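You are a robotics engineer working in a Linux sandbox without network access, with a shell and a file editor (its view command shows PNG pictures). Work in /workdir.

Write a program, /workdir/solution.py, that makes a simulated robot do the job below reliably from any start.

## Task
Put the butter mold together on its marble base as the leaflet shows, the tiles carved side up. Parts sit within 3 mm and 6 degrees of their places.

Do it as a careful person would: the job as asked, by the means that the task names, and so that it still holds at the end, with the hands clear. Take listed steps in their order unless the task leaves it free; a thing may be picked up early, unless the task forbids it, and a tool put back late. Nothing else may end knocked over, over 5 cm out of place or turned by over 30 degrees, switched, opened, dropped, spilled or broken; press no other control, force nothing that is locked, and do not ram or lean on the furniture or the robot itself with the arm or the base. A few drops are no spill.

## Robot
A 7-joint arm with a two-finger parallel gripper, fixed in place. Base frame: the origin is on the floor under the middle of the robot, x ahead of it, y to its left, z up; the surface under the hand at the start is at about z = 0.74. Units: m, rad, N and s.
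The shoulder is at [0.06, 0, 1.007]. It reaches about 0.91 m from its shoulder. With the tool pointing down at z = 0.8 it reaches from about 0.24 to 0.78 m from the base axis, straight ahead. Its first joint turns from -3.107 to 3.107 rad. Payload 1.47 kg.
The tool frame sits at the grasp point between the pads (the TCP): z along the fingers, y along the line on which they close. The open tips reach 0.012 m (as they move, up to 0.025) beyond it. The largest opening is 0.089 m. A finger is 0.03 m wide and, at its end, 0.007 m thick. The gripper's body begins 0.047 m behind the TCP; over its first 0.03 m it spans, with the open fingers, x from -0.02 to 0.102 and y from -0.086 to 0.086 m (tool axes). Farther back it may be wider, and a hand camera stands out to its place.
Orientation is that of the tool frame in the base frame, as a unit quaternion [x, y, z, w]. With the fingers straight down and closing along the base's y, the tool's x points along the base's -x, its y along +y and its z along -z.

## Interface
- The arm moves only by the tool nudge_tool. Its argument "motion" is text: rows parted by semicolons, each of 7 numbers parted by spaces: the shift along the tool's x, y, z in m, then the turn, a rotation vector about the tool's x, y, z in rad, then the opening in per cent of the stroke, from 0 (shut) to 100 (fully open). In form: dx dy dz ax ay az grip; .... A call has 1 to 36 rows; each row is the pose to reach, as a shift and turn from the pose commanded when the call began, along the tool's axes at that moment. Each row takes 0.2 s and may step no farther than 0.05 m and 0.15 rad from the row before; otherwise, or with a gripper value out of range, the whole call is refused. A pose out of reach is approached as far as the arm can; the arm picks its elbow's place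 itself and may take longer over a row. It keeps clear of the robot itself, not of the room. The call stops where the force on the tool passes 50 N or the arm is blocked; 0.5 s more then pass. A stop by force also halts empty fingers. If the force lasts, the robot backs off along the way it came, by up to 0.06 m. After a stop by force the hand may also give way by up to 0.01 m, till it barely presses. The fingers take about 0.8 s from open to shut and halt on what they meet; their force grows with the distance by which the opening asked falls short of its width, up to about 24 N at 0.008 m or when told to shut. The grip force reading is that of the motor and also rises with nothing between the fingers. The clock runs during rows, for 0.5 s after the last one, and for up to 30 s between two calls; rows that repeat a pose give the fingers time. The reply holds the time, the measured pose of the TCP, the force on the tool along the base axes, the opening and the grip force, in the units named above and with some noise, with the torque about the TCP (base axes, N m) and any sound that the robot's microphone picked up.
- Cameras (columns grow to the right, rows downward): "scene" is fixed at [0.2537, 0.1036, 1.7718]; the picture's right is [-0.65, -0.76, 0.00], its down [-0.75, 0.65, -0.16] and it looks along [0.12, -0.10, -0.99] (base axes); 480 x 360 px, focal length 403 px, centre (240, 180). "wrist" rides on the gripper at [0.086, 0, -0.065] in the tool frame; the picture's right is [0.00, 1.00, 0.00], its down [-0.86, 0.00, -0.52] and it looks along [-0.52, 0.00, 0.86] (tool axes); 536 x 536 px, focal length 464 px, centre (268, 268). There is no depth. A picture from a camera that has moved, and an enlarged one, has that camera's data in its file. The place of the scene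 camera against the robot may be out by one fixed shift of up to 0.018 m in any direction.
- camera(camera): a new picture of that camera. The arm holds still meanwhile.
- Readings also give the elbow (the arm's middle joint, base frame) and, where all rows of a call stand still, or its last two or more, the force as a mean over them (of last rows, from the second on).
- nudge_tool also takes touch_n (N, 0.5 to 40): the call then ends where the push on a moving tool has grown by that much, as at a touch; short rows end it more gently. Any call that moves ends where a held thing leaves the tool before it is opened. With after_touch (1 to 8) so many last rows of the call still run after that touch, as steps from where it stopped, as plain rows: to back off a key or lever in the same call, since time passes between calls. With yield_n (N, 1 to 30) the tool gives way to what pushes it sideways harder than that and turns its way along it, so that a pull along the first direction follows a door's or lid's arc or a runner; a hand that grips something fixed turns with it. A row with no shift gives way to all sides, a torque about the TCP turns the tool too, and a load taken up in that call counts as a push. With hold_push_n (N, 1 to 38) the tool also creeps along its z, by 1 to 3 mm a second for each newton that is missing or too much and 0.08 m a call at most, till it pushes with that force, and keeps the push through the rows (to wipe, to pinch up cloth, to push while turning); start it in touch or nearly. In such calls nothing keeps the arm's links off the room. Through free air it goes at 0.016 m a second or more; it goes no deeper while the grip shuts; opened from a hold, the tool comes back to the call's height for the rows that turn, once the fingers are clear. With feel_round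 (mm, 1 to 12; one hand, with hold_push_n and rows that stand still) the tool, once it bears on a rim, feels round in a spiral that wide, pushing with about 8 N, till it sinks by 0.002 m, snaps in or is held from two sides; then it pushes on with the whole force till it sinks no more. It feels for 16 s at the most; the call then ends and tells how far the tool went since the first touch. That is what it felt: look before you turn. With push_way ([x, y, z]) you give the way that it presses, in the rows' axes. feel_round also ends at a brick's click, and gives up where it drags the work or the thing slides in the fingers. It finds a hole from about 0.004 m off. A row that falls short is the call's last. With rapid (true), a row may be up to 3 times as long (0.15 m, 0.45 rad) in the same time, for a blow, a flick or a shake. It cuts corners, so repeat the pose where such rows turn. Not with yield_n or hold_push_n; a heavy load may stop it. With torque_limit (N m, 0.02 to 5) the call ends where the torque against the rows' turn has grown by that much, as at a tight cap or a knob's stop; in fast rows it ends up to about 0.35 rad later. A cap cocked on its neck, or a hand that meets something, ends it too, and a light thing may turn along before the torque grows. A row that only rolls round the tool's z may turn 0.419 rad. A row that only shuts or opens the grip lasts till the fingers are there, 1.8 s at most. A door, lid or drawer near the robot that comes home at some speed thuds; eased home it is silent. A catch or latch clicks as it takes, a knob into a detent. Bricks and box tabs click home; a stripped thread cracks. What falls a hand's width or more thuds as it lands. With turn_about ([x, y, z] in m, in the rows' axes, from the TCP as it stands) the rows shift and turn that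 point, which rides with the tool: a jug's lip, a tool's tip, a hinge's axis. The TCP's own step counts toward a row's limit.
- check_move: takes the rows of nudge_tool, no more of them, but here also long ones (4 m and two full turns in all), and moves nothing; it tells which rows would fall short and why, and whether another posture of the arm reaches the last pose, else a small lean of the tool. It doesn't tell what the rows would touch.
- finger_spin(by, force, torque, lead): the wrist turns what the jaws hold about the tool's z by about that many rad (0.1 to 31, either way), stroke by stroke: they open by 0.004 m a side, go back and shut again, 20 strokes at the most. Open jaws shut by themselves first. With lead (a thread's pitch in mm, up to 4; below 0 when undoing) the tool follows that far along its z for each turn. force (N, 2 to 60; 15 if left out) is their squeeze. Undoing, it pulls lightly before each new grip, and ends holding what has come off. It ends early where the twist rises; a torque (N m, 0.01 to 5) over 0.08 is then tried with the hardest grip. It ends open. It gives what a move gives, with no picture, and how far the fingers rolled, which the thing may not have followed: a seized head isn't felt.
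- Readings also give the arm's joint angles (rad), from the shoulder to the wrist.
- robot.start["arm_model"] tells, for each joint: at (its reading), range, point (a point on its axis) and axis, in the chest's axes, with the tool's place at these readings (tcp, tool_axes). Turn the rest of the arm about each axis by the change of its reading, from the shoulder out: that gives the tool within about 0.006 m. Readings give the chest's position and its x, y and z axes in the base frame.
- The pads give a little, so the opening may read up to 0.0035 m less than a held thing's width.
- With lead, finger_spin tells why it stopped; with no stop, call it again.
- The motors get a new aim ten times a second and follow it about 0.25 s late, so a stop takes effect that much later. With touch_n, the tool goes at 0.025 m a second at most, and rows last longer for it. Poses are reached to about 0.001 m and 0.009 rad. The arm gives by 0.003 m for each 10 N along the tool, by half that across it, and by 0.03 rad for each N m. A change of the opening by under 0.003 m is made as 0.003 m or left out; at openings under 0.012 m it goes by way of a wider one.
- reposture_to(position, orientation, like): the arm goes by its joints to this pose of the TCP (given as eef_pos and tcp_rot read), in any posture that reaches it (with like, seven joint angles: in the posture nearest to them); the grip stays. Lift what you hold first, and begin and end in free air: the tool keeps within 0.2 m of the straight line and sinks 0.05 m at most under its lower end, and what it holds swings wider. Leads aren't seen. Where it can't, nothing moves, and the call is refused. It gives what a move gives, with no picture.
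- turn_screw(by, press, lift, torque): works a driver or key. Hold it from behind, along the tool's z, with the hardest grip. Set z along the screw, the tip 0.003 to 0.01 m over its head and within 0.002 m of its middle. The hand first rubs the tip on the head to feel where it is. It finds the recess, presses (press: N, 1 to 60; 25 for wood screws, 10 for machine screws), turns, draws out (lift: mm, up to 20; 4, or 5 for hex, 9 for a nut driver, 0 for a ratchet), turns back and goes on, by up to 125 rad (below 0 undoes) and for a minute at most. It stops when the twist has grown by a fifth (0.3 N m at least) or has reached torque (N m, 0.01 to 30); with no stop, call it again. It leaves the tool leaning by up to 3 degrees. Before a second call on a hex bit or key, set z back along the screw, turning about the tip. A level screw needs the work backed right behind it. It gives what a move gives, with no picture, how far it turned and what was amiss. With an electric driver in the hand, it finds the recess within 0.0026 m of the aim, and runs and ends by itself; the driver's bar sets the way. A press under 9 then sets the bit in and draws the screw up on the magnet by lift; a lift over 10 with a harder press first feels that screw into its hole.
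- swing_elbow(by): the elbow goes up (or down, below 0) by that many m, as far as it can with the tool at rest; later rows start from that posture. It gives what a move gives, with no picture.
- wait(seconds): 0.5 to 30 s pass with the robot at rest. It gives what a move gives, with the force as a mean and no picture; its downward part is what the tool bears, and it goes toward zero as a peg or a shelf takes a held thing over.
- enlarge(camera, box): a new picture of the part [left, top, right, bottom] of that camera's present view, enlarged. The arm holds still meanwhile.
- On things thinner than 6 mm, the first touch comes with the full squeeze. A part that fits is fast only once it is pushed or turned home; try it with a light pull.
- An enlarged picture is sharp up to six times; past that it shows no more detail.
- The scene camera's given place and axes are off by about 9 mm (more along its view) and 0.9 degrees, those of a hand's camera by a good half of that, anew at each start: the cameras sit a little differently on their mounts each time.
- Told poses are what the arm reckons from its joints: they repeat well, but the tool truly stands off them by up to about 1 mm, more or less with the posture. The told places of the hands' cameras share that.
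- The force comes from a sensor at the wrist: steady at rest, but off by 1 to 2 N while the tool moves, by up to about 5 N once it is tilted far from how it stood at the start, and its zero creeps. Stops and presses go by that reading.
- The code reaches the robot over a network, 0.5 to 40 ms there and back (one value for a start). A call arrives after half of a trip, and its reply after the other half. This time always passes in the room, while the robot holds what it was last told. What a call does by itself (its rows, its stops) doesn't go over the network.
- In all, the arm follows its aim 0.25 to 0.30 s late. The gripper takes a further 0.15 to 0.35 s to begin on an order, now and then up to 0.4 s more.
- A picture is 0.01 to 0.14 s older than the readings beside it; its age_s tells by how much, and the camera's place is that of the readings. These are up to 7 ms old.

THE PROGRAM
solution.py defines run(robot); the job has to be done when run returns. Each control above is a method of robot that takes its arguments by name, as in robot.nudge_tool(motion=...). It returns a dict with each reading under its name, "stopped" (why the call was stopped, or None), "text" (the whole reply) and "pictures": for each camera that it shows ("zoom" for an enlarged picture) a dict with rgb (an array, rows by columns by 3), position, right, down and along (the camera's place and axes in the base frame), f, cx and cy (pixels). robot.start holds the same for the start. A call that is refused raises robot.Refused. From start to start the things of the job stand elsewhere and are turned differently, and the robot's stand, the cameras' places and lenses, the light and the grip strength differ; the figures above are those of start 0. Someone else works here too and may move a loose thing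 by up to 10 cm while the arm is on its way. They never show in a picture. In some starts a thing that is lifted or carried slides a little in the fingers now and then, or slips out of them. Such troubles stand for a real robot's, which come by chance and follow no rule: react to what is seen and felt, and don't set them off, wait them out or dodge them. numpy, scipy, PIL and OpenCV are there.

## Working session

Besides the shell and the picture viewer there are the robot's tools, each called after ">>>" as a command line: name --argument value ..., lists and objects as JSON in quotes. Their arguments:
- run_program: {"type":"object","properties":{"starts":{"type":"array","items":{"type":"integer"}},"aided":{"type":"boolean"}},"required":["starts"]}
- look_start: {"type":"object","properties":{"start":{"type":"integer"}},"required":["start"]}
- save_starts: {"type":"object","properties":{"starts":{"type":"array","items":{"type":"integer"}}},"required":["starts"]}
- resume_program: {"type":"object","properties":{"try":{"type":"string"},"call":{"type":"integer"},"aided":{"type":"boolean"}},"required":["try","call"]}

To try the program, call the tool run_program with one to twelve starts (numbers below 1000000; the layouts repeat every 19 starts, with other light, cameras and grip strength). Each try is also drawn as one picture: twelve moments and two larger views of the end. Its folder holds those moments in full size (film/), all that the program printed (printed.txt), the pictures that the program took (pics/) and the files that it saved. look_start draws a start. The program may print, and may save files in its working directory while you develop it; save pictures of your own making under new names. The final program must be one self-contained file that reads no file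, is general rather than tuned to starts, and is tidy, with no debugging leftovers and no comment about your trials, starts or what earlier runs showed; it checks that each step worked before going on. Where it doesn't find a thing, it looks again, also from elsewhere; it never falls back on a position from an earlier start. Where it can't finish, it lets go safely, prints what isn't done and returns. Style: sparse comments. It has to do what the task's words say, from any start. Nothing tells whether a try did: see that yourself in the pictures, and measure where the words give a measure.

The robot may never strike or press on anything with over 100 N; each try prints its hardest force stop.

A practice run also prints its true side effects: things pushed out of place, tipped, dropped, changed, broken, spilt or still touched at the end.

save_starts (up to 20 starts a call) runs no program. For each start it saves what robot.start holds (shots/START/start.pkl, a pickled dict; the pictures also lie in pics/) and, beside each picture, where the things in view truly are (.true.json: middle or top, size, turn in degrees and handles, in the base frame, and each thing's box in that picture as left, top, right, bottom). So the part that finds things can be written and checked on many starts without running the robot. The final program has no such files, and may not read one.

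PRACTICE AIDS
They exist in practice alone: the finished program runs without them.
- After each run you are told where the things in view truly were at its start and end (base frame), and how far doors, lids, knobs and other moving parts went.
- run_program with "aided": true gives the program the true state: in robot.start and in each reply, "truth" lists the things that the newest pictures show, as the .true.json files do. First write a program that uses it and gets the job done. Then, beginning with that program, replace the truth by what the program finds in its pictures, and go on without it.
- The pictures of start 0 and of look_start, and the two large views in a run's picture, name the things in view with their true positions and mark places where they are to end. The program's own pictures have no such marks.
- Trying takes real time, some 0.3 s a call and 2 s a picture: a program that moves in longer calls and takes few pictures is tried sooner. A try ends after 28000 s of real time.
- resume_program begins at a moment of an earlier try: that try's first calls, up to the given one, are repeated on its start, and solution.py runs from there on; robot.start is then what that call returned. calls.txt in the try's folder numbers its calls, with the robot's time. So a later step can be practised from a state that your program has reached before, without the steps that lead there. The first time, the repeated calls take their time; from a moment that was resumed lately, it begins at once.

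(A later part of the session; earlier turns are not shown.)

```bash
cd /workdir && N=60 python3 sm.py 018 38 40 42 43
```

```text
== 018_start42 takes 5 felt sid elbow 11 seen 0.93 pinch 0.7 seat 0.9 wall 470 Not finished, because a grooved side cannot be grasped where it lies. Still to be placed: 1 x grooved side, 2 x end board, 2 x thin divider, 2 x pinned clamp, 1 x triple presser.
    [20] tile [265.9 6.7 748.5] seat 0 cost 1.7 lean -15 > -15 +z +z w41 t 101.2
    [26] tile [233.7 102.6 749.3] seat 1 cost 1.7 lean -15 > -15 +z +z w41 t 125.2
    side[40] DROPPED 21 23
    side[40] SLIPPED [400.4 -13.5 857. ]
    side[40] hunt side 0 [ 0.4 -0. 0.9]
    side[44] hunt side 1 [ 0.4 -0. 0.9]
    [56] found side [375.6 -15.8 787.3] up [ 0. 1. -0.1] 0.7
== 018_start43 takes 20 felt end,div elbow 18 seen 0.67 pinch 0.5 seat 0.71 mold 0.62 wall 975 
    tile[28] DROPPED 23 24
    tile[28] SLIPPED [545.7 91.8 828.1]
    tile[28] hunt tile 0 [0.5 0.1 0.8]
    [31] found tile [546.9 91.2 766.9] up [-0. -0. -1.] 0.86
    [31] tile [546.9 91.2 766.9] seat None cost 13.4 lean -30 > 60 -z +y w41 t 172.3
    tile[31] risky travel 0.04
    tile[32] seen [ 0. -0.2 15.5 3140.8 0.2 -6.2] 0.88
    end[56] DROPPED 6 15
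    end[56] SLIPPED [488.6 34.4 862.9]
    end[56] hunt end 0 [0.5 0. 0.9]
    [60] found end [481.5 13.1 744.7] up [ 0. 1. -0.] 0.96
    [60] end [481.5 13.1 744.7] seat None cost 3.8 lean -15 > 75 +y +z w49 t 351.6
    end[63] set down True [-0. -0.3 1.1] [0.8 0.4 1.7]
    clamp[86] DROPPED 7 27
    clamp[86] SLIPPED [592.1 -99.6 859.8]
    clamp[86] hunt clamp 0 [ 0.6 -0.1 0.9]
    [90] found clamp [589.7 -97.1 746.2] up [-0. 1. 0.] 0.95
    [90] clamp [589.7 -97.1 746.2] seat None cost 5.3 lean 0 > 0 +y +y w12 t 542.9
    clamp[93] set down True [ 0.5 -0.2 -0.8] [0. 0. 0.6]
    [93] clamp [572.4 265.8 745.6] seat None cost 3.5 lean -30 > 60 +y +z w68 t 590.2
    clamp[96] set down True [-0.3 0.1 0.4] [ 0.7 -0.8 1.5]
    presser[104] DROPPED 4 14
    presser[104] SLIPPED [358.3 -33.7 872.9]
    presser[104] hunt presser 0 [ 0.4 -0. 0.9]
    [108] found presser [319.3 -52.7 768.9] up [0. 0. 1.] 0.8
    presser[113] seated 0.72 343 free [-0.7 0.6 0.9 19.3 7.2 -0.5] 0.9
== 018_start40 takes 26 felt til,end,div,div,cla elbow 28 seen -0.65 pinch 0.58 seat 0.82 mold 0.65 wall 1511 
    tile[21] wrong width 0.0
    tile[21] hunt tile 0 [0.1 0.5 0.7]
    [25] found tile [179. 526.1 748. ] up [-0. 0. -1.] 1.0
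    [30] tile [179. 526.1 748. ] seat None cost 10.1 lean -30 > 60 -z +y w41 t 188.2
    tile[31] seen [ -0. 0.3 15.7 3139.4 3.1 1.3] 0.96
    side[38] stopped: stopped in row 5: the held thing left the tool; the commanded pose is now the measured one [-0.5 0. 0. ] 0.0
    side[38] SLIPPED [250. 342. 837.8]
    side[38] hunt side 0 [0.3 0.3 0.8]
    [42] found side [246.3 346.2 764.5] up [-0. 0. 1.] 0.97
    end[55] DROPPED 13 17
    end[55] SLIPPED [301.3 470.3 874.4]
    end[55] hunt end 0 [0.3 0.5 0.9]
    [59] found end [123.6 390.8 762.2] up [0.1 0.7 0.7] 0.74
    [64] end [123.6 390.8 762.2] seat None cost 2.3 lean 4 > 45 +z +z w49 t 419.2
    end[65] seen [-2.9 5. -4. 4. 36.5 39.6] -0.65
    end[65] hunt end 0 [0.1 0.4 0.8]
    end[69] hunt end 1 [0.1 0.4 0.8]
    [81] found end [444.9 364.7 765.1] up [ 1. -0. 0.] 1.0
    [81] end [444.9 364.7 765.1] seat None cost 2.7 lean -30 > 60 +x +z w9 t 500.1
    end[84] set down True [0.1 0.6 0.2] [-1.5 2. 1.4]
    divider[91] DROPPED 4 17
    divider[91] SLIPPED [526.5 322.3 859.3]
    divider[91] hunt divider 0 [0.5 0.3 0.9]
    divider[95] hunt divider 1 [0.5 0.3 0.9]
    [107] found divider [572.8 268.9 758.2] up [0. 1. 0.] 0.7
    [112] divider [572.8 268.9 758.2] seat None cost 7.7 lean -0 > -0 +y +y w49 t 736.4
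    divider[113] wrong width 0.0
    divider[113] hunt divider 0 [0.6 0.3 0.8]
    [117] found divider [570.9 267.2 758.9] up [-0. 1. 0.] 0.74
    [117] divider [570.9 267.2 758.9] seat None cost 6.9 lean -15 > 75 +y +z w49 t 764.3
    divider[118] approach stopped [-0.8 0.2 0.5] [-29.6 31.2 107.7]
    divider[118] hunt divider 0 [0.6 0.3 0.8]
    [122] found divider [570.9 267.2 758.4] up [ 0. 1. -0.] 0.83
    [122] divider [570.9 267.2 758.4] seat None cost 7.7 lean 0 > -0 +y +y w49 t 794.9
    divider[123] wrong width 0.0
    divider[123] hunt divider 0 [0.6 0.3 0.8]
    [127] found divider [572.2 268.4 758.8] up [-0. 1. 0.] 0.72
    [127] divider [572.2 268.4 758.8] seat None cost 6.9 lean -15 > 75 +y +z w49 t 842.1
    divider[129] stopped: stopped in row 17: the held thing left the tool; the commanded pose is now the measured one [-0.9 -0.1 -0.9] 0.0
    divider[129] SLIPPED [433.3 440.8 848.7]
    divider[129] hunt divider 0 [0.4 0.4 0.8]
    [133] found divider [454. 442.2 742.6] up [-0. 1. 0.] 1.01
    [133] divider [454. 442.2 742.6] seat None cost 5.3 lean -15 > 75 +y +z w49 t 892.2
    divider[134] approach stopped [-1. 0.2 -0.2] [-45.1 15.8 113.7]
    divider[134] hunt divider 0 [0.5 0.4 0.7]
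    [138] found divider [454.1 442. 742.9] up [ 0. 1. -0.] 1.0
    [138] divider [454.1 442. 742.9] seat None cost 6.3 lean -15 > 75 +y +z w49 t 933.5
    divider[141] set down True [-0.5 0.4 1.5] [-2.3 2.9 0.8]
    clamp[148] DROPPED 5 18
    clamp[148] SLIPPED [659.6 360.3 851.2]
    clamp[148] hunt clamp 0 [0.7 0.4 0.9]
    [151] found clamp [744.6 394.5 746.1] up [-0. -1. 0.] 0.95
    clamp[156] hold 0.48 0.62 wide [ -4.2 -0. -5.5 -0.1 -116.7 0.1] 0.64 0.82
    [158] clamp [744.6 394.5 746.1] seat 0 cost 5.8 lean 60 > -30 -y +z w68 t 1104.7
== 018_start38 takes 25 felt til,til,sid,end,end elbow 92 seen -1.1 pinch 0.71 mold 0.65 seat 0.77 wall 2098 Not finished, because a thin divider would not go in. Still to be placed: 1 x thin divider, 2 x pinned clamp, 1 x triple presser.
    tile[22] DROPPED 5 14
    tile[22] SLIPPED [484.5 146.4 828.5]
    tile[22] hunt tile 0 [0.5 0.1 0.8]
    [26] found tile [486.2 188.4 748.5] up [ 0. -0. 1.] 0.98
    tile[27] wrong width 0.0
    tile[27] hunt tile 0 [0.5 0.2 0.7]
    [31] found tile [426.4 191.1 748.5] up [ 0. 0. -1.] 1.0
    [31] tile [630.9 -14.6 748.3] seat 1 cost 2.3 lean -15 > -15 +z +z w41 t 211.3
    [37] tile [426.4 191.1 748.5] seat None cost 7.6 lean -30 > 60 -z +y w41 t 259.9
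    tile[38] seen [ -0.3 0.6 16.1 -3141.6 4.9 1. ] 0.97
    end[56] DROPPED 6 10
    end[56] SLIPPED [456.3 -76.6 873.9]
    end[56] hunt end 0 [ 0.5 -0.1 0.9]
    [60] found end [344.2 -99.6 764.1] up [-0. 0. 1.] 1.0
    divider[73] DROPPED 8 13
    divider[73] SLIPPED [468.4 -64.7 871. ]
    divider[73] hunt divider 0 [ 0.5 -0.1 0.9]
    divider[77] hunt divider 1 [ 0.5 -0.1 0.9]
    divider[89] hunt divider 2 [ 0.5 -0.1 0.9]
    [94] found divider [650.7 -80.2 806.9] up [-0.1 0.7 -0.7] 0.63
    [99] divider [650.7 -80.2 806.9] seat None cost 2.5 lean 33 > -15 +y +z w49 t 717.3
    divider[100] seen [ -0.8 1.4 1.6 -2.8 38.7 -35.2] -1.1
    divider[100] hunt divider 0 [ 0.7 -0.1 0.8]
    divider[104] hunt divider 1 [ 0.7 -0.1 0.8]
    divider[116] hunt divider 2 [ 0.7 -0.1 0.8]
    [121] found divider [ 710.5 -112.7 788.8] up [-0.3 0.7 -0.7] 0.64
    [121] divider [ 710.5 -112.7 788.8] seat None cost 5.9 lean -31 > 15 +y +z w49 t 854.9
    divider[121] risky travel 0.014
    divider[122] seen [-2.1 -3.4 -3.2 -1.3 -7.7 10. ] 0.51
    [122] divider [ 705.4 -113.6 789.3] seat None cost 5.6 lean 47 > -0 +y +z w49 t 872.9
    divider[123] seen [ -0.1 -6.2 -5.1 -18.4 49.4 -47.3] 0.5
    [123] divider [ 698.3 -110.7 788.3] seat None cost 5.0 lean 47 > -0 +y +z w49 t 894.0
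    divider[124] seen [ -1.1 -1.2 -0.7 -16.2 26. -23.6] 0.37
    divider[124] hunt divider 0 [ 0.7 -0.1 0.8]
    divider[128] hunt divider 1 [ 0.7 -0.1 0.8]
    divider[140] hunt divider 2 [ 0.7 -0.1 0.8]
    [145] found divider [ 706.7 -111.4 793.7] up [ 0.7 0.7 -0.2] 0.62
    [145] divider [ 706.7 -111.4 793.7] seat None cost 18.1 lean 15 > 60 +y +y w48 t 1025.3
    divider[145] risky travel 0.098
    divider[146] seen [ 2.4 -1.4 2.9 90.5 90.7 -21.1] -0.6
    divider[146] hunt divider 0 [ 0.7 -0.1 0.8]
    divider[146] risky travel 0.083
    divider[150] hunt divider 1 [ 0.7 -0.1 0.8]
    divider[162] hunt divider 2 [ 0.7 -0.1 0.8]
    divider[163] risky travel 0.037
    [167] found divider [ 710.2 -112.3 789.2] up [-0.3 0.7 -0.7] 0.63
    [167] divider [ 710.2 -112.3 789.2] seat None cost 5.7 lean -32 > 15 +y +z w49 t 1184.7
    divider[167] risky travel 0.014
    divider[168] seen [ -3.8 1.5 3.7 -11.3 -8.6 61. ] 0.59
    [168] divider [ 712.9 -117.3 789.2] seat None cost 6.1 lean -33 > 15 +y +z w49 t 1209.3
    divider[168] risky travel 0.016
    divider[169] wrong width 0.0
    divider[169] hunt divider 0 [ 0.7 -0.1 0.8]
    divider[173] hunt divider 1 [ 0.7 -0.1 0.8]
    divider[185] hunt divider 2 [ 0.7 -0.1 0.8]
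    divider[186] risky travel 0.043
    [190] found divider [727.9 -87.2 793.6] up [ 0.7 0.7 -0.1] 0.62
    [190] divider [727.9 -87.2 793.6] seat None cost 18.7 lean 16 > 60 +y +y w48 t 1359.8
    divider[190] risky travel 0.121
    divider[191] seen [ 0.3 -0.2 -1.7 111. -73. 16.9] -0.61
```

```bash
cd /workdir && N=60 python3 sm.py 018 44 48 50 56
```

```text
== 018_start50 takes 14 felt sid,end,end,end,div seen 0.62 pinch 0.6 seat 0.84 elbow 16 mold 0.78 wall 1015 Not finished, because a thin divider cannot be grasped where it lies. Still to be placed: 1 x thin divider, 2 x pinned clamp, 1 x triple presser.
    [26] tile [293.1 774.7 748.3] seat None cost 2.9 lean 30 > 30 +z +z w41 t 118.8
    tile[28] DROPPED 7 12
    tile[28] SLIPPED [291.1 588.1 826.9]
    tile[28] hunt tile 0 [0.3 0.6 0.8]
    [32] found tile [294.1 658.9 748.8] up [ 0. -0. 1.] 0.95
    tile[33] wrong width 0.0
    tile[33] hunt tile 0 [0.3 0.7 0.7]
    [37] found tile [345.9 613.5 748.5] up [-0. -0. 1.] 0.87
    end[60] hold 0.28 0.22 wide [ 1.7 -0. 3. 0.7 190.1 0. ] 0.79 0.91
    divider[76] DROPPED 5 21
    divider[76] SLIPPED [590.6 291.5 858.6]
    divider[76] hunt divider 0 [0.6 0.3 0.9]
    divider[80] hunt divider 1 [0.6 0.3 0.9]
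    divider[92] hunt divider 2 [0.6 0.3 0.9]
    [97] found divider [660. 461.3 775.4] up [ 0. 0.7 -0.7] 0.86
    [97] divider [660. 461.3 775.4] seat None cost 3.1 lean 48 > 0 +y +z w49 t 567.1
    divider[98] seen [ 0.9 3.8 10.7 -116. -45.7 11.4] 0.62
    [98] divider [668.5 470.1 773.2] seat None cost 5.0 lean 39 > -15 +y +z w49 t 589.4
    divider[99] seen [ 2.6 4.8 5.4 0.7 10. -6. ] 0.64
    [99] divider [671.6 477.2 773.9] seat None cost 5.4 lean 39 > -15 +y +z w49 t 593.2
    divider[100] wrong width 0.0
    divider[100] hunt divider 0 [0.7 0.5 0.8]
    divider[104] hunt divider 1 [0.7 0.5 0.8]
    divider[116] hunt divider 2 [0.7 0.5 0.8]
    [121] found divider [477.3 696. 768.1] up [-0.7 0.5 -0.5] 0.58
== 018_start44 takes 23 felt til elbow 26 seen 0.72 pinch 0.54 seat 0.76 wall 1321 Not finished, because a triple presser would not go in. Still to be placed: 1 x triple presser.
    tile[16] approach stopped [-0.5 -0.9 1.8] [0.3 1.5 9.7]
    tile[16] hunt tile 0 [0.5 0.3 0.7]
    [19] found tile [542.6 329.7 749.4] up [ 0. 0. -1.] 0.99
    tile[22] hold 0.14 0.16 wide [ 0. -0. -3.1 -0.1 -3.2 0.1] 0.87 0.85
    [31] tile [542.6 329.7 749.4] seat None cost 9.9 lean -30 > 60 -z +y w41 t 181.2
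    tile[32] seen [ 0.1 0.3 15.6 3139.1 -0.8 -0.5] 1.0
    side[45] DROPPED 13 27
    side[45] SLIPPED [454.6 129. 857.2]
    side[45] hunt side 0 [0.5 0.1 0.9]
    [49] found side [488.2 114.6 759.7] up [-0.1 1. -0. ] 0.88
    [49] side [488.2 114.6 759.7] seat None cost 4.4 lean -22 > 60 +y +x w48 t 297.5
    side[52] set down True [ 0.1 0. -0.6] [-0.1 -0.3 0.5]
    [52] side [562.1 11.9 839.3] seat 1 cost 1.9 lean 75 > -15 +x +z w13 t 362.0
    side[55] hold 0.39 0.23 wide [-4.2 -0. -1.9 0.1 -1.4 3.6] 0.57 0.58
    end[62] hold 0.42 0.35 wide [ 0.3 0. -5.4 1.9 8.1 0.1] 0.89 0.87
    end[64] seated 0.84 95 free [ 1.3 -0.1 -0.2 3.3 -25.8 0.6] 1.0
    end[67] hold 0.39 0.33 wide [ 0.4 -0. -5. -0.3 -0.6 -0.1] 0.93 0.91
    divider[78] hold 0.3 0.16 wide [ 0.1 -0. -3.9 -0.5 1.2 -0.1] 0.94 0.91
    clamp[83] DROPPED 7 13
    clamp[83] SLIPPED [ 511.4 -141.2 860.1]
    clamp[83] hunt clamp 0 [ 0.5 -0.1 0.9]
    [87] found clamp [ 668.3 -186.6 746.7] up [-0. -1. -0.] 0.94
    [93] clamp [ 668.3 -186.6 746.7] seat 0 cost 4.4 lean 60 > -30 -y +z w68 t 597.3
    presser[100] DROPPED 6 18
    presser[100] SLIPPED [ 416.6 -322.8 876.3]
    presser[100] hunt presser 0 [ 0.4 -0.3 0.9]
    [104] found presser [ 330.4 -491.2 760.2] up [-0. 1. -0.] 0.89
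    [104] presser [ 330.4 -491.2 760.2] seat None cost 8.9 lean -30 > 60 +y +x w58 t 665.4
    presser[105] approach stopped [-0.4 -0.1 0. ] [-1.3 44.2 93.6]
    presser[105] hunt presser 0 [ 0.3 -0.5 0.8]
    [109] found presser [ 330.5 -491.3 760.2] up [-0. 1. -0.] 0.92
    [109] presser [ 330.5 -491.3 760.2] seat None cost 9.1 lean -30 > 60 +y +x w58 t 718.6
    presser[110] approach stopped [-0.2 -0.3 0. ] [-0.4 41.9 93.3]
    presser[110] hunt presser 0 [ 0.3 -0.5 0.8]
    [114] found presser [ 330.5 -491.1 760.6] up [-0. 1. -0.] 0.92
    [114] presser [ 330.5 -491.1 760.6] seat None cost 10.1 lean -30 > 60 +y +x w58 t 784.7
    presser[115] approach stopped [-0.2 -0.1 0.1] [-0.5 45.9 93.4]
    presser[115] hunt presser 0 [ 0.3 -0.5 0.8]
    [119] found presser [ 330.5 -491.4 760.2] up [-0. 1. 0.] 0.95
    [119] presser [ 330.5 -491.4 760.2] seat None cost 9.3 lean -30 > 60 +y +x w58 t 845.2
    presser[120] approach stopped [-1.4 2.4 0.2] [ 0.1 52.8 93.9]
    presser[120] hunt presser 0 [ 0.3 -0.5 0.8]
    [124] found presser [ 330.4 -491.3 760.2] up [-0. 1. -0.] 0.93
    [124] presser [ 330.4 -491.3 760.2] seat None cost 9.4 lean -30 > 60 +y +x w58 t 894.2
    presser[125] approach stopped [-0.9 1.3 0.3] [-0.5 40.2 94.2]
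    presser[125] hunt presser 0 [ 0.3 -0.5 0.8]
    [129] found presser [ 330.4 -491.4 760. ] up [-0. 1. 0.] 0.95
    [129] presser [ 330.4 -491.4 760. ] seat None cost 10.3 lean -15 > 75 +y +x w58 t 947.9
    presser[130] approach stopped [-0.6 -0.4 -0.5] [-0.3 46.1 90.9]
    presser[130] hunt presser 0 [ 0.3 -0.5 0.8]
    [134] found presser [ 330.5 -491.5 760.3] up [-0. 1. -0.] 0.91
== 018_start48 takes 29 felt til,sid,sid,cla elbow 40 seen -1.27 pinch -0.25 seat 0.81 mold 0.85 wall 1602 
    tile[17] stopped: stopped in row 9: the held thing left the tool; the commanded pose is now the measured one [0.6 0.4 0. ] 14.1
    tile[17] SLIPPED [558.7 9.8 828. ]
    tile[17] hunt tile 0 [0.6 0. 0.8]
    [21] found tile [618.3 45.5 748.2] up [ 0. -0. 1.] 0.99
    tile[29] DROPPED 5 14
    tile[29] SLIPPED [ 456.6 -168.1 828.8]
    tile[29] hunt tile 0 [ 0.5 -0.2 0.8]
    [33] found tile [ 467. -203.8 747.8] up [0. 0. 1.] 0.99
    end[56] DROPPED 8 13
    end[56] SLIPPED [ 428.9 -149.7 871.8]
    end[56] hunt end 0 [ 0.4 -0.1 0.9]
    [60] found end [ 443.3 -227.9 744.4] up [-0. 1. 0.] 1.01
    [65] end [ 443.3 -227.9 744.4] seat None cost 6.0 lean -0 > -0 +y +y w48 t 458.8
    end[68] set down True [ 0. -0.3 0.6] [ 0.2 -0.3 0.3]
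    [68] end [576.2 95.8 744.6] seat None cost 3.7 lean -15 > 75 +y +z w49 t 487.4
    end[71] set down True [-0. 0.5 0.2] [ 1. -0.5 0.1]
    divider[78] DROPPED 12 17
    divider[78] SLIPPED [428. -98.9 872.9]
    divider[78] hunt divider 0 [ 0.4 -0.1 0.9]
    [82] found divider [ 549.1 -162.4 742.6] up [ 0. 1. -0.] 0.98
    [87] divider [ 549.1 -162.4 742.6] seat None cost 5.4 lean -15 > 75 +y +z w49 t 632.4
    divider[90] set down True [ 0.6 -0.7 1.4] [ 1.1 -0.7 0.4]
    clamp[97] seen [0. 0. 0. 0. 0. 0.] -1.27
    clamp[97] hunt clamp 0 [ 0.4 -0.2 0.8]
    [101] found clamp [ 343.8 -221.7 746.2] up [-0. 1. -0.] 1.0
    [107] clamp [ 343.8 -221.7 746.2] seat None cost 5.7 lean 0 > 0 +y +y w12 t 805.8
    clamp[109] DROPPED 3 20
    clamp[109] SLIPPED [ 344.1 -221.7 851.4]
    clamp[109] hunt clamp 0 [ 0.3 -0.2 0.9]
    [113] found clamp [ 439.5 -212.4 746.3] up [ 0. -1. -0.] 0.98
    [113] clamp [ 439.5 -212.4 746.3] seat None cost 5.7 lean 0 > -0 -y +y w12 t 851.7
    clamp[115] pinch 12.0 [ 0. 0. 0. 0. 0. -0.] -0.25 0
    clamp[115] hunt clamp 0 [ 0.4 -0.2 0.7]
    [119] found clamp [ 439.5 -212.4 746.2] up [ 0. -1. 0.] 0.94
    [119] clamp [ 439.5 -212.4 746.2] seat None cost 6.2 lean -0 > 0 -y +y w12 t 906.5
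    clamp[122] set down True [-0.3 0.2 -1. ] [-0.4 -0.2 0.6]
    [122] clamp [494.9 155.2 746.1] seat None cost 4.4 lean -15 > 75 +y +z w68 t 957.1
    clamp[124] risky travel 0.025
    clamp[125] set down True [ 0.3 -0.6 1.5] [-0.5 0.9 0.9]
    clamp[125] risky travel 0.019
    clamp[126] seen [0. 0. 0. 0. 0. 0.] -1.27
    clamp[126] hunt clamp 0 [0.5 0.2 0.8]
    [130] found clamp [420.8 213.4 746.3] up [-0. 1. 0.] 0.99
    [130] clamp [420.8 213.4 746.3] seat 1 cost 4.9 lean 60 > -30 +y +z w68 t 1041.3
    clamp[130] risky travel 0.02
    clamp[131] approach stopped [-0.6 0.2 0.3] [ 42.3 -31.3 108.6]
    clamp[131] hunt clamp 0 [0.4 0.2 0.7]
    [135] found clamp [420.6 213.4 745.8] up [-0. 1. -0.] 1.02
    [135] clamp [420.6 213.4 745.8] seat 1 cost 5.9 lean 60 > -30 +y +z w68 t 1088.7
    clamp[136] approach stopped [-0.6 0.3 0.5] [ 13.1 -21.9 110.1]
    clamp[136] hunt clamp 0 [0.4 0.2 0.7]
    [140] found clamp [420.7 213.4 746.1] up [-0. 1. -0.] 1.02
    [140] clamp [420.7 213.4 746.1] seat 1 cost 6.9 lean 60 > -30 +y +z w68 t 1130.0
    clamp[141] approach stopped [-0.5 0.2 0.6] [ 13.1 -21.8 110.3]
    clamp[141] hunt clamp 0 [0.4 0.2 0.7]
    [145] found clamp [420.6 213.6 746. ] up [ 0. 1. -0.] 1.0
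    [145] clamp [420.6 213.6 746. ] seat None cost 3.9 lean -30 > 60 +y +z w68 t 1175.6
    clamp[148] set down True [-0. 0.1 -0.4] [ 0.9 -0.4 0.2]
== 018_start56 takes 18 felt til,sid elbow 36 seen 0.51 pinch 0.53 seat 0.91 mold 0.91 wall 1892 Not finished, because a end board cannot be grasped where it lies. Still to be placed: 2 x end board, 2 x thin divider, 2 x pinned clamp, 1 x triple presser.
    tile[22] DROPPED 12 15
    tile[22] SLIPPED [343.2 346.2 828.6]
    tile[22] hunt tile 0 [0.3 0.3 0.8]
    [26] found tile [342.7 353. 770.3] up [-0. 0. 1.] 0.94
    side[39] hold 0.24 0.12 wide [-0.1 -0. -6.2 -0.1 -1.8 0.2] 0.83 0.78
    side[43] DROPPED 16 29
    side[43] SLIPPED [290.7 524.7 856.7]
    side[43] hunt side 0 [0.3 0.5 0.9]
    [47] found side [259.7 633.3 746.4] up [ 0. -1. -0.] 0.96
    [47] side [259.7 633.3 746.4] seat None cost 6.7 lean -15 > 75 -y +x w48 t 300.6
    side[50] set down True [ 0.6 0.2 -0. ] [ 0.6 -0.2 0.6]
    [50] side [181.6 541.2 839.4] seat 1 cost 3.6 lean 60 > -30 +x +z w13 t 363.7
    side[50] stopped: stopped in row 2: the arm was blocked (arm near the robot's body); the commanded pose is now the measured one [ 0.3 -0.2 0.5] 28.5
    side[51] stopped: stopped in row 1: the arm was blocked (arm near the robot's body); the commanded pose is now the measured one [0.3 0.1 0. ] 28.5
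    side[51] approach stopped [0.3 0.1 0. ] [ -7.5 30. 126.7]
    side[51] hunt side 0 [0.2 0.5 0.8]
    side[55] hunt side 1 [0.2 0.5 0.8]
    side[67] hunt side 2 [0.2 0.5 0.8]
    [72] found side [ 90. 610.7 746.3] up [ 0. 1. -0.] 0.96
    [72] side [ 90. 610.7 746.3] seat None cost 7.0 lean -15 > 75 +y +x w48 t 491.6
    side[75] set down True [ 0.3 -0.2 -1.5] [ 0.3 -0.5 0. ]
    [75] side [181.3 540.6 839.4] seat 1 cost 3.7 lean 60 > -30 +x +z w13 t 545.1
    side[75] stopped: stopped in row 3: the arm was blocked (arm near the robot's body); the commanded pose is now the measured one [ 0.6 -0.1 -0.6] 28.5
    side[76] stopped: stopped in row 2: the arm was blocked (arm near the robot's body); the commanded pose is now the measured one [ 0.7 -0.5 0.4] 28.5
    side[76] approach stopped [ 0.7 -0.5 0.4] [ -6.8 30.9 112.7]
    side[76] hunt side 0 [0.2 0.5 0.8]
    side[80] hunt side 1 [0.2 0.5 0.8]
    side[92] hunt side 2 [0.2 0.5 0.8]
    [97] found side [ 83.5 596.6 746.5] up [ 0. -1. -0.] 0.96
    [97] side [ 83.5 596.6 746.5] seat None cost 7.0 lean -15 > 75 -y +x w48 t 675.8
    side[100] set down True [ 0.2 0.4 -0.2] [-0.1 -0.2 -0.1]
    [100] side [180.1 540.3 839.4] seat 1 cost 4.0 lean 60 > -30 +x +z w13 t 733.1
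    side[100] stopped: stopped in row 2: the arm was blocked (arm near the robot's body); the commanded pose is now the measured one [ 0.2 -0.2 -0.2] 28.5
    side[101] stopped: stopped in row 1: the arm was blocked (arm near the robot's body); the commanded pose is now the measured one [ 0. -0.1 0. ] 28.5
    side[101] approach stopped [ 0. -0.1 0. ] [ 0.4 43.9 126.8]
    side[101] hunt side 0 [0.2 0.5 0.8]
    side[105] hunt side 1 [0.2 0.5 0.8]
    side[117] hunt side 2 [0.2 0.5 0.8]
    [122] found side [ 83.9 602.3 746.5] up [ 0. 1. -0.] 0.95
    [122] side [ 83.9 602.3 746.5] seat None cost 7.2 lean -15 > 75 +y +x w48 t 862.3
    side[125] set down True [-0.1 -0.1 -0.2] [ 0.4 -0.2 0.4]
    [125] side [180.8 539.8 839.4] seat 1 cost 4.0 lean 60 > -30 +x +z w13 t 919.1
    side[125] stopped: stopped in row 3: the arm was blocked (arm near the robot's body); the commanded pose is now the measured one [ 0.6 -0.3 -0.1] 29.3
    side[126] stopped: stopped in row 1: the arm was blocked (arm near the robot's body); the commanded pose is now the measured one [ 0.5 -0.6 -0.2] 29.3
    side[126] approach stopped [ 0.5 -0.6 -0.2] [ -0.2 42.5 110.1]
    side[126] hunt side 0 [0.2 0.5 0.8]
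    side[130] hunt side 1 [0.2 0.5 0.8]
    side[142] hunt side 2 [0.2 0.5 0.8]
    side[147] hunt side 3 [0.2 0.5 0.8]
    [159] found side [299.7 523.5 746.3] up [0. 1. 0.] 0.96
    [159] side [299.7 523.5 746.3] seat None cost 7.4 lean -15 > 75 +y +x w48 t 1088.1
    side[162] set down True [-0.3 -0.1 0.6] [ 0.1 -0.3 0.8]
    [162] side [180.7 539.8 839.4] seat 1 cost 4.1 lean 60 > -30 +x +z w13 t 1143.2
    side[165] hold 0.27 0.15 wide [ -1.1 0. -2.4 0.8 -104.3 0.1] 0.72 0.86
    end[170] DROPPED 4 13
    end[170] SLIPPED [528.1 364.9 861.5]
    end[170] hunt end 0 [0.5 0.4 0.9]
    end[174] hunt end 1 [0.5 0.4 0.9]
    end[186] hunt end 2 [0.5 0.4 0.9]
    [191] found end [640.4 502.8 771.8] up [-0.5 0.7 0.4] 0.68
```

```bash
cd /workdir && cat src/40_arm.py src/45_plan.py && ls runs/018_start44 && head -c 600 runs/018_start44/calls.txt
```

```text
# ---------------------------------------------------------------- arm

STROKE = 0.0889
GIVE = 0.0003
SHOULDER = np.array([0.06, 0.0])


def hand(p, yaw, lean=0.0):
    """Tool pose with the fingers down, x along yaw, the tips swung towards x by lean."""
    c, s = np.cos(yaw), np.sin(yaw)
    return pose(p, np.array([[c, s, 0], [s, -c, 0], [0, 0, -1.0]]) @ rot(Y * lean))


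def hand_yaw(T):
    return np.arctan2(T[..., 1, 0] + T[..., 0, 1], T[..., 0, 0] - T[..., 1, 1])


def hand_lean(T):
    return np.arctan2(T[..., 2, 0], -T[..., 2, 2])


def bearing(p):
    return np.arctan2(p[..., 1] - SHOULDER[1], p[..., 0] - SHOULDER[0])


def radius_of(p):
    return np.linalg.norm(p[..., :2] - SHOULDER, axis=-1)


def polar(angle, radius, z):
    return np.array([SHOULDER[0] + radius * np.cos(angle), SHOULDER[1] + radius * np.sin(angle), z])


class Arm:
    """Keeps track of the commanded pose and turns poses in the base frame into rows."""

    def __init__(self, robot):
        self.robot, self.reading, self.opening = robot, robot.start, STROKE
        self.aim = self.measured()
        model = robot.start["arm_model"]
        chest = np.array(robot.start["chest position"])
        self.q0, self.limits = np.array(model["at"]), np.array(model["range"])
        self.pivots, self.axes = np.array(model["point"]) + chest, unit(np.array(model["axis"]))
        self.tool0 = pose(model["tcp"] + chest, nearest_rotation(np.array(model["tool_axes"]).T))

    def measured(self):
        return pose(self.reading["eef_pos"], Rotation.from_quat(self.reading["tcp_rot"]).as_matrix())

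    @property
    def width(self):
        return self.reading["grip_width"]

    @property
    def force(self):
        return np.array(self.reading["force"])

    def forward(self, q):
        T, axes, pivots = np.eye(4), [], []
        for axis, pivot, angle in zip(self.axes, self.pivots, q - self.q0):
            axes.append(T[:3, :3] @ axis)
            pivots.append(apply(T, pivot))
            R = rot(axis * angle)
            T = T @ pose(pivot - R @ pivot, R)
        T = T @ self.tool0
        return T, np.vstack([np.cross(axes, T[:3, 3] - pivots).T, np.array(axes).T]), np.array(pivots)

    def joints(self, T):
        """Elbow-up joint angles for a tool pose, or None where it is out of reach."""
        angle = bearing(T[:3, 3] - 0.15 * T[:3, 2])
        q = np.array([angle, 0.3, 0.0, 1.9, 0.0, 0.9, wrap(angle - hand_yaw(T))])
        free = [0, 1, 3, 4, 5, 6]
        for _ in range(30):
            now, J, _ = self.forward(q)
            error = np.r_[T[:3, 3] - now[:3, 3], rotvec(T[:3, :3] @ now[:3, :3].T)]
            if np.abs(error).max() < 3e-4:
                q[6] = wrap(q[6])
                return q if np.all((q > self.limits[:, 0]) & (q < self.limits[:, 1])) else None
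            J = J[:, free]
            step = J.T @ np.linalg.solve(J @ J.T + 2e-5 * np.eye(6), error)
            q[free] += step * min(1, 0.4 / np.abs(step).max())
        return None

    def send(self, path, **options):
        """Run through the poses; returns why the arm stopped early, or None."""
        percent = np.clip(100 * self.opening / STROKE, 0, 100)
        for i in range(0, len(path), 36):
            part = path[i:i + 36]
            rows = (" ".join("%.6f" % v for v in untwist(inv(self.aim) @ T)) + " %.1f" % percent for T in part)
            self.reading = self.robot.nudge_tool(motion="; ".join(rows), **options)
            self.aim = part[-1]
            if self.reading["stopped"]:
                self.aim = self.measured()
                return self.reading["stopped"]
        return None

    def between(self, A, B, step):
        d = untwist(inv(A) @ B)
        count = int(max(np.linalg.norm(d[:3]) / step, np.linalg.norm(d[3:]) / 0.142)) + 1
        return [A @ twist(d * k / count) for k in range(1, count + 1)]

    def reposture(self, q):
        self.reading = self.robot.reposture_to(position=self.aim[:3, 3].tolist(), like=q.tolist(),
                                               orientation=Rotation.from_matrix(self.aim[:3, :3]).as_quat().tolist())
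        self.resume()

    def resume(self):
        """In free air: takes the measured pose for the commanded one where the two have drifted apart."""
        drift = untwist(inv(self.aim) @ self.measured())
        if np.linalg.norm(drift[:3]) > 0.0015 or np.linalg.norm(drift[3:]) > 0.012:
            self.aim = self.measured()

    def unload(self, free):
        """Comes up by as much as the arm has given under its push."""
        self.aim = shifted(self.measured(), -Z * GIVE * max(self.force[2] - free, 0))
        self.send([shifted(self.aim, Z * np.round(GIVE * max(self.force[2] - free, 0) / MM) * MM)] * 2)

    def aim_for(self, want, now, point=np.zeros(3)):
        """The pose to command, in steps that the motors can make, to bring a point of the tool from now to want."""
        turn = rotvec(want[:3, :3] @ now[:3, :3].T)
        R = rot(np.where(np.abs(turn) > 0.0062, turn, 0))
        step = apply(want, point) - R @ now[:3, :3] @ point - now[:3, 3]
        step = np.where(np.abs(step) > 0.58 * MM, np.round(step / MM) * MM, 0)
        return pose(self.aim[:3, 3] + step, R @ self.aim[:3, :3])

    def sweep(self, A, B, dip=0.0):
        """Poses along an arc about the shoulder, the wrist turning the way that its joint allows."""
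        a0, a1 = bearing(A[:3, 3]), bearing(B[:3, 3])
        y0, y1 = hand_yaw(A), hand_yaw(B)
        q = self.joints(B)
        roll = wrap(a1 - y1) if q is None else q[6]
        turn = a1 - a0 - roll + self.reading["joint angles"][6]
        turn += wrap(y1 - y0 - turn)
        t0, t1 = (rotvec(hand(0, y)[:3, :3].T @ T[:3, :3]) for y, T in ((y0, A), (y1, B)))
        r0, r1 = radius_of(A[:3, 3]), radius_of(B[:3, 3])
        length = np.linalg.norm([(a1 - a0) * max(r0, r1), abs(r1 - r0) + np.pi * dip, B[2, 3] - A[2, 3]])
        count = int(max(length / 0.04, (abs(turn) + np.linalg.norm(t1 - t0)) * (1.5 if dip else 1) / 0.14)) + 1
        path = []
        for u in np.arange(1, count + 1) / count:
            r, v = r0 + (r1 - r0) * u, u * u * (3 - 2 * u) if dip else u
            p = polar(a0 + (a1 - a0) * u, max(r - dip * np.sin(np.pi * u), min(r, 0.32)), A[2, 3] + (B[2, 3] - A[2, 3]) * u)
            path.append(hand(p, y0 + turn * v) @ twist(np.r_[0, 0, 0, t0 + (t1 - t0) * v]))
        return path

    def grip(self, opening):
        self.opening = opening
        self.send([self.aim])



# ---------------------------------------------------------------- planning grasps

PICK_SPARES, RELEASE_SPARE = (0.016, 0.009), 0.008
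FAIR, EXTRA_LEG = 2.6, 1.5


def pinches(kind):
    """The boxes of a part that the pads can take between them, each with the axis on which they close."""
    shape = SHAPES[kind]
    if kind == "clamp":
        return [(shape.boxes[0], 0), (shape.boxes[0], 1), (np.array([[-20, -6, 18], [20, 6, 30]]) * MM, 2)]
    if kind == "presser":
        return [(shape.boxes[3], 1), (shape.boxes[1], 1), (np.array([[-67, -8, 0], [67, 8, 58]]) * MM, 2)]
    return [(np.array([shape.lo, shape.hi]), axis) for axis in range(3) if shape.hi[axis] - shape.lo[axis] < 0.07]


def transformed(poses, points):
    return points @ poses[:, :3, :3].transpose(0, 2, 1) + poses[:, None, :3, 3]


@lru_cache(None)
def hand_points(width, spare, boxes=None):
    """Points on the front and the flanks of the space that the hand takes up as it opens by spare."""
    shut, wide = hand_shape(width).boxes[:boxes], hand_shape(width + spare).boxes[:boxes]
    points = []
    for i, (lo, hi) in enumerate(zip(np.minimum(shut[:, 0], wide[:, 0]), np.maximum(shut[:, 1], wide[:, 1]))):
        step = 0.005 if i < 4 else 0.009 if i < 6 else 0.014 if i < 10 else 0.04
        grid = np.stack(np.meshgrid(*[np.linspace(a, b, int((b - a) / step) + 2) for a, b in zip(lo, hi)]), -1).reshape(-1, 3)
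        points.append(grid[(grid[:, 2] == hi[2]) | ((grid[:, 0] == lo[0]) | (grid[:, 0] == hi[0])) & (boxes is None)])
    return np.concatenate(points).astype(np.float32)


@lru_cache(None)
def grips(kind):
    """For each width: tool poses in the part's frame, their costs, and which of them are much alike."""
    shape, sets = SHAPES[kind], []
    for (lo, hi), axis in pinches(kind):
        middle, half, width = (lo + hi) / 2, (hi - lo) / 2, hi[axis] - lo[axis]
        tip, plane = tip_reach(width), [k for k in range(3) if k != axis]
        steps = [np.array([i for i in range(-64, 65) if abs(i) < h / MM + 16 and (abs(i) > h / MM - 14 or i % 8 == 0)]) * MM
                 for h in half[plane]]
        offsets = np.array(list(product(*steps)))
        pad = np.array(list(product(np.linspace(-14, 14, 15), np.linspace(-7.5, 7.5, 8)))) * MM
        near = [(x, y * (width / 2 + 0.005), tip - z) for x in (-0.015, 0, 0.015) for y in (-1, 1) for z in (0, 0.012, 0.024)]
        near += [(x, 0, z) for x, z in ((-0.012, tip - 0.054), (0.012, tip - 0.054), (-0.028, -0.043), (0.028, -0.043),
                                        (0.07, -0.056), (0.092, -0.056), (0.116, -0.056), (-0.056, -0.08))]
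        most = np.prod(np.minimum(np.sort(2 * half[plane]), (0.016, 0.03))) / 0.016 / 0.03
        found = []
        for n, (sign, angle) in enumerate(product((-1, 1), np.arange(24) * np.pi / 12)):
            y, z = np.eye(3)[axis] * sign, np.array([np.cos(angle), np.sin(angle)]) @ np.eye(3)[plane]
            R = np.c_[np.cross(y, z), y, z]
            depth = (half[plane] - np.abs(offsets[:, None] + pad @ R[plane][:, ::2].T)).min(2)
            cover = np.clip(depth / 0.002 + 0.5, 0, 1).mean(1)
            at, cover = offsets[cover > 0.04], cover[cover > 0.04]
            poses = np.repeat(pose(middle - (tip - 0.0085) * z, R)[None], len(at), 0)
            poses[:, plane, 3] += at
            points = transformed(poses, np.array(near))[:, :, None]
            keep = ~((points > shape.boxes[:, 0] - MM) & (points < shape.boxes[:, 1] + MM)).all(3).any((1, 2))
            lever = np.abs(at @ np.eye(3)[plane, 0]) / (0.05 if half[0] > 0.03 or kind == "presser" else 0.025)
            share = np.minimum(cover / most, 1)
            cost = 2 * (1 - share) ** 2 + 12 * np.maximum(0.35 - share, 0) + lever ** 2 + 0.3 * (1 - most) + 2 * width
            cost += 3 * np.maximum(-at @ z[plane] - half[plane] @ np.abs(z[plane]) + 0.012, 0)
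            found.append([m[keep] for m in (poses.astype(np.float32), cost, n * 10000 + np.round(at / 0.009) @ (100, 1))])
        sets.append((round(width, 4), *map(np.concatenate, zip(*found))))
    return sets


@lru_cache(None)
def turns_needed(kind):
    """For each way of lying: the first way that looks the same, and how many quarter turns bring it upright."""
    alike = {up: min(list(UP).index(up_side(R @ S[:3, :3])) for S in SYMMETRIES[kind]) for up, R in UP.items()}
    count = {up: 0 for up in UP if alike[up] == 0}
    for level, up, to in product(range(3), UP, UP):
        if count.get(to) == level and any(abs(np.cross(UP[up][2], UP[to][2])[axis]) > 0.9 for _, axis in pinches(kind)):
            count.setdefault(up, level + 1)
    return {up: (list(UP)[alike[up]], count[up]) for up in UP}


class Relief:
    """The heights of what stands around a place, widened a little."""

    def __init__(self, bodies, table, middle):
        self.corner, self.height = middle[:2] - 0.3, np.full((600, 600), table - MM, np.float32)
        for corners in sorted((c for b in bodies for c in b.slices()), key=lambda c: c[:, 2].max()):
            hull = cv2.convexHull(np.round((corners[:, :2] - self.corner) / MM * 8).astype(np.int32))
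            cv2.fillConvexPoly(self.height, hull, float(corners[:, 2].max()), shift=3)
        self.height = cv2.dilate(self.height, disc(2))

    def clearance(self, points):
        cells = np.clip((points[..., :2] - self.corner) / MM + 0.5, 0, 599).astype(np.int32)
        return points[..., 2] - self.height[cells[..., 1], cells[..., 0]]


class Plan:
    """Take the part at grip (the tool in its frame) and bring it to goal: a seat, or a spot on the table."""

    def __init__(self, cost=np.inf, grip=None, width=0.0, spare=0.0, goal=None, turn=None, seating=False):
        self.cost, self.grip, self.width, self.spare = cost, grip, width, spare
        self.goal, self.turn, self.seating = goal, turn, seating

    def __lt__(self, other):
        return self.cost < other.cost


class Planner:
    def __init__(self, arm, floor):
        self.arm, self.floor, self.table, self.failed = arm, floor, floor.level, []

    def overhang(self, points):
        """How far the points reach into a wall, or over other things by more than their height allows."""
        excess = self.floor.at(self.floor.depth, points) - np.minimum(0.42 * (points[..., 2] - self.table), 0.04)
        for normal, offset in self.floor.walls:
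            excess = np.maximum(excess, points @ normal - offset)
        return np.maximum(excess.max(-1), 0)

    def stand(self, tools, points, relief, leaning):
        """What it costs to have these points of the hand at the poses; infinite where they would touch something."""
        cost, lean = np.full(len(tools), np.inf), hand_lean(tools)
        wrist = tools[:, :3, 3] - 0.27 * tools[:, :3, 2]
        ok = (np.abs(tools[:, 2, 1]) < 0.3) & (lean > -0.6) & (lean < 1.35) & (radius_of(wrist) < 0.76)
        ok &= (tools[:, 2, :3] @ points[::7].T).min(1) + tools[:, 2, 3] > self.table - MM
        if ok.any():
            points = transformed(tools[ok], points)
            room = relief.clearance(points).min(1)
            cost[ok] = np.where(room < 1.1 * MM, np.inf, leaning * (lean[ok] / 0.45) ** 2 + 0.1 * (lean[ok] < -0.1)
                                + 0.2 * np.clip(1 - room / 0.004, 0, 1) + np.sqrt(self.overhang(points[:, ::2]) / 0.003))
        return cost

    def posture(self, tool):
        """What it costs the arm to reach a pose and to rise from it."""
        q, above = self.arm.joints(tool), self.arm.joints(shifted(tool, 0.04 * Z))
        if q is None or above is None or abs(q[6]) > 2.75 or min(q[3], above[3]) < 0.42:
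            return np.inf
        wrist = self.arm.forward(q)[2][5] + 0.055 * np.array([X, -X, Y, -Y, -Z])
        if wrist[:, 2].min() < self.table + 0.07:
            return np.inf
        return 3 * max(abs(q[6]) - 2.2, 0) ** 2 + 4 * max(0.8 - q[3], 0) ** 2 + 4 * max(q[3] - 2.9, 0) + self.overhang(wrist) / 0.01

    def picks(self, kind, start, others):
        """The grasps with which the fingertips are free where the part lies, with their costs so far."""
        here, sets = Relief(others, self.table, start[:3, 3]), []
        for (width, poses, cost, group), (i, spare) in product(grips(kind), enumerate(PICK_SPARES)):
            tools = start.astype(np.float32) @ poses
            tips = self.stand(tools, hand_points(width, spare, 2), here, 0.12)
            order = np.argsort(cost + tips)[:np.isfinite(tips).sum()]
            order = order[np.argsort(group[order], kind="stable")]
            first = np.unique(group[order], return_index=True, return_inverse=True)
            whole = self.stand(tools[order[first[1]]], hand_points(width, spare), here, 0.12)
            total = (cost + tips)[order] + (whole - tips[order[first[1]]])[first[2]] + 0.3 * i
            for T in self.failed:
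                gap = np.abs(tools[order] - T)
                total += (gap[:, :3, 3].max(1) < 0.012) & (gap[:, :3, :3].max((1, 2)) < 0.15)
            order, total = order[np.isfinite(total)], total[np.isfinite(total)]
            sets.append((width, spare, poses[order], total, group[order]))
        return sets

    def carry(self, kind, start, picks, goal, others, seating):
        """The best single grasp that takes a part from start to goal, or to a pose that looks the same."""
        there, leaning, options = Relief(others, self.table, goal[:3, 3]), 1.4 if seating else 0.1, []
        for (width, spare, poses, cost, group), turn in product(picks, SYMMETRIES[kind]):
            tools = (goal @ inv(turn)).astype(np.float32) @ poses
            total = cost + self.stand(tools, hand_points(width, RELEASE_SPARE, 2), there, leaning)
            order = np.argsort(total)[:np.isfinite(total).sum()]
            order = order[np.unique(group[order], return_index=True)[1]]
            total = cost[order] + self.stand(tools[order], hand_points(width, RELEASE_SPARE), there, leaning)
            options += [Plan(c, pose(poses[i][:3, 3], nearest_rotation(poses[i][:3, :3].astype(float))), width, spare, goal, turn, seating)
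                        for c, i in zip(total, order) if np.isfinite(c)]
        best, known = Plan(), {}
        for plan in sorted(options):
            for tool in (start @ plan.grip, goal @ inv(plan.turn) @ plan.grip):
                key = tuple(np.round(tool[:3] * (30, 30, 30, 25)).ravel())
                if plan.cost < best.cost:
                    known[key] = known[key] if key in known else self.posture(tool)
                    plan.cost += known[key]
            best = min(best, plan)
        return best

    def spots(self, kind, up, near, others):
        """Free places on the table for a part that lies one way, the roomiest for each heading."""
        rest = lying(kind, up)
        lo, hi = (f(apply(rest, box_corners(SHAPES[kind].boxes)), axis=(0, 1)) for f in (np.min, np.max))
        outline = np.array(list(product(*[np.linspace(a, b, int((b - a) / 0.012) + 2) for a, b in zip(lo[:2], hi[:2])], [0])))
        taken = (~self.floor.free).astype(np.uint8)
        for corners in (c for b in others for c in b.corners):
            cv2.fillConvexPoly(taken, cv2.convexHull(self.floor.cells(corners)), 1)
        room = cv2.distanceTransform(1 - taken, cv2.DIST_L2, 5) * CELL
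        places = np.c_[np.argwhere(room[::5, ::5] > 0.025)[:, ::-1] * 5 * CELL + self.floor.corner]
        places = np.c_[places, np.full(len(places), self.table)]
        for yaw in np.arange(12) * np.pi / 6 if len(places) else ():
            free = self.floor.at(room, places[:, None] + outline @ rot(Z * yaw).T).min(1)
            merit = (np.minimum(free, 0.07) - 0.25 * np.maximum(np.abs(radius_of(places) - 0.52) - 0.06, 0)
                     - 0.03 * np.linalg.norm(places - near, axis=1) - (free < 0.02))
            if merit.max() > -0.5:
                yield upright(*places[merit.argmax()], yaw) @ rest

    def way(self, kind, start, goal, others, legs):
        """The first move of a good way to the seat, over the table if need be, at the cost of the whole way."""
        picks, ways = self.picks(kind, start, others), turns_needed(kind)
        best, (now, needed) = self.carry(kind, start, picks, goal, others, True), ways[up_side(start)]
        for turns in range(max(needed - 1, 0), needed + 1):
            if best.cost < FAIR + 5 * (needed + turns) or legs <= max(turns, 1):
                break
            ups = [now] if turns == needed else {up for up, count in ways.values() if count == turns and (kind, up) != ("clamp", "+x")}
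            firsts = [self.carry(kind, start, picks, spot, others, False) for up in ups for spot in self.spots(kind, up, goal[:3, 3], others)]
            for plan in sorted(firsts)[:5]:
                if plan.cost + EXTRA_LEG < best.cost:
                    rest = self.way(kind, plan.goal, goal, others, legs - 1).cost
                    plan.cost += EXTRA_LEG + rest
                    best = min(best, plan)
                    if rest < 1.5 + 6 * turns:
                        break
        return best
calls.txt
film
film.png
log.pkl
notes.txt
pics
printed.txt
solution.py
start.pkl
1 5.8 s nudge_tool
2 5.8 s camera
3 7.6 s nudge_tool
4 7.6 s camera
5 9.4 s nudge_tool
6 9.4 s camera
7 11.5 s nudge_tool
8 11.5 s camera
9 13.7 s nudge_tool
10 13.7 s camera
11 15.5 s nudge_tool
12 15.5 s camera
13 17.3 s nudge_tool
14 17.4 s camera
15 19.1 s nudge_tool
16 19.2 s camera
17 21.0 s nudge_tool
18 21.0 s camera
19 27.3 s nudge_tool
20 27.3 s camera
21 30.3 s nudge_tool
22 31.3 s nudge_tool
23 32.7 s reposture_to
24 33.9 s nudge_tool
25 33.9 s camera
26 37.1 s nudge_tool
27 38.1 s nudge_tool
28 39.6 s reposture_to
29 40.8 s nudge_tool
30 40.8 s camera
31 43.6 s nudge_tool
32 43.6 
```

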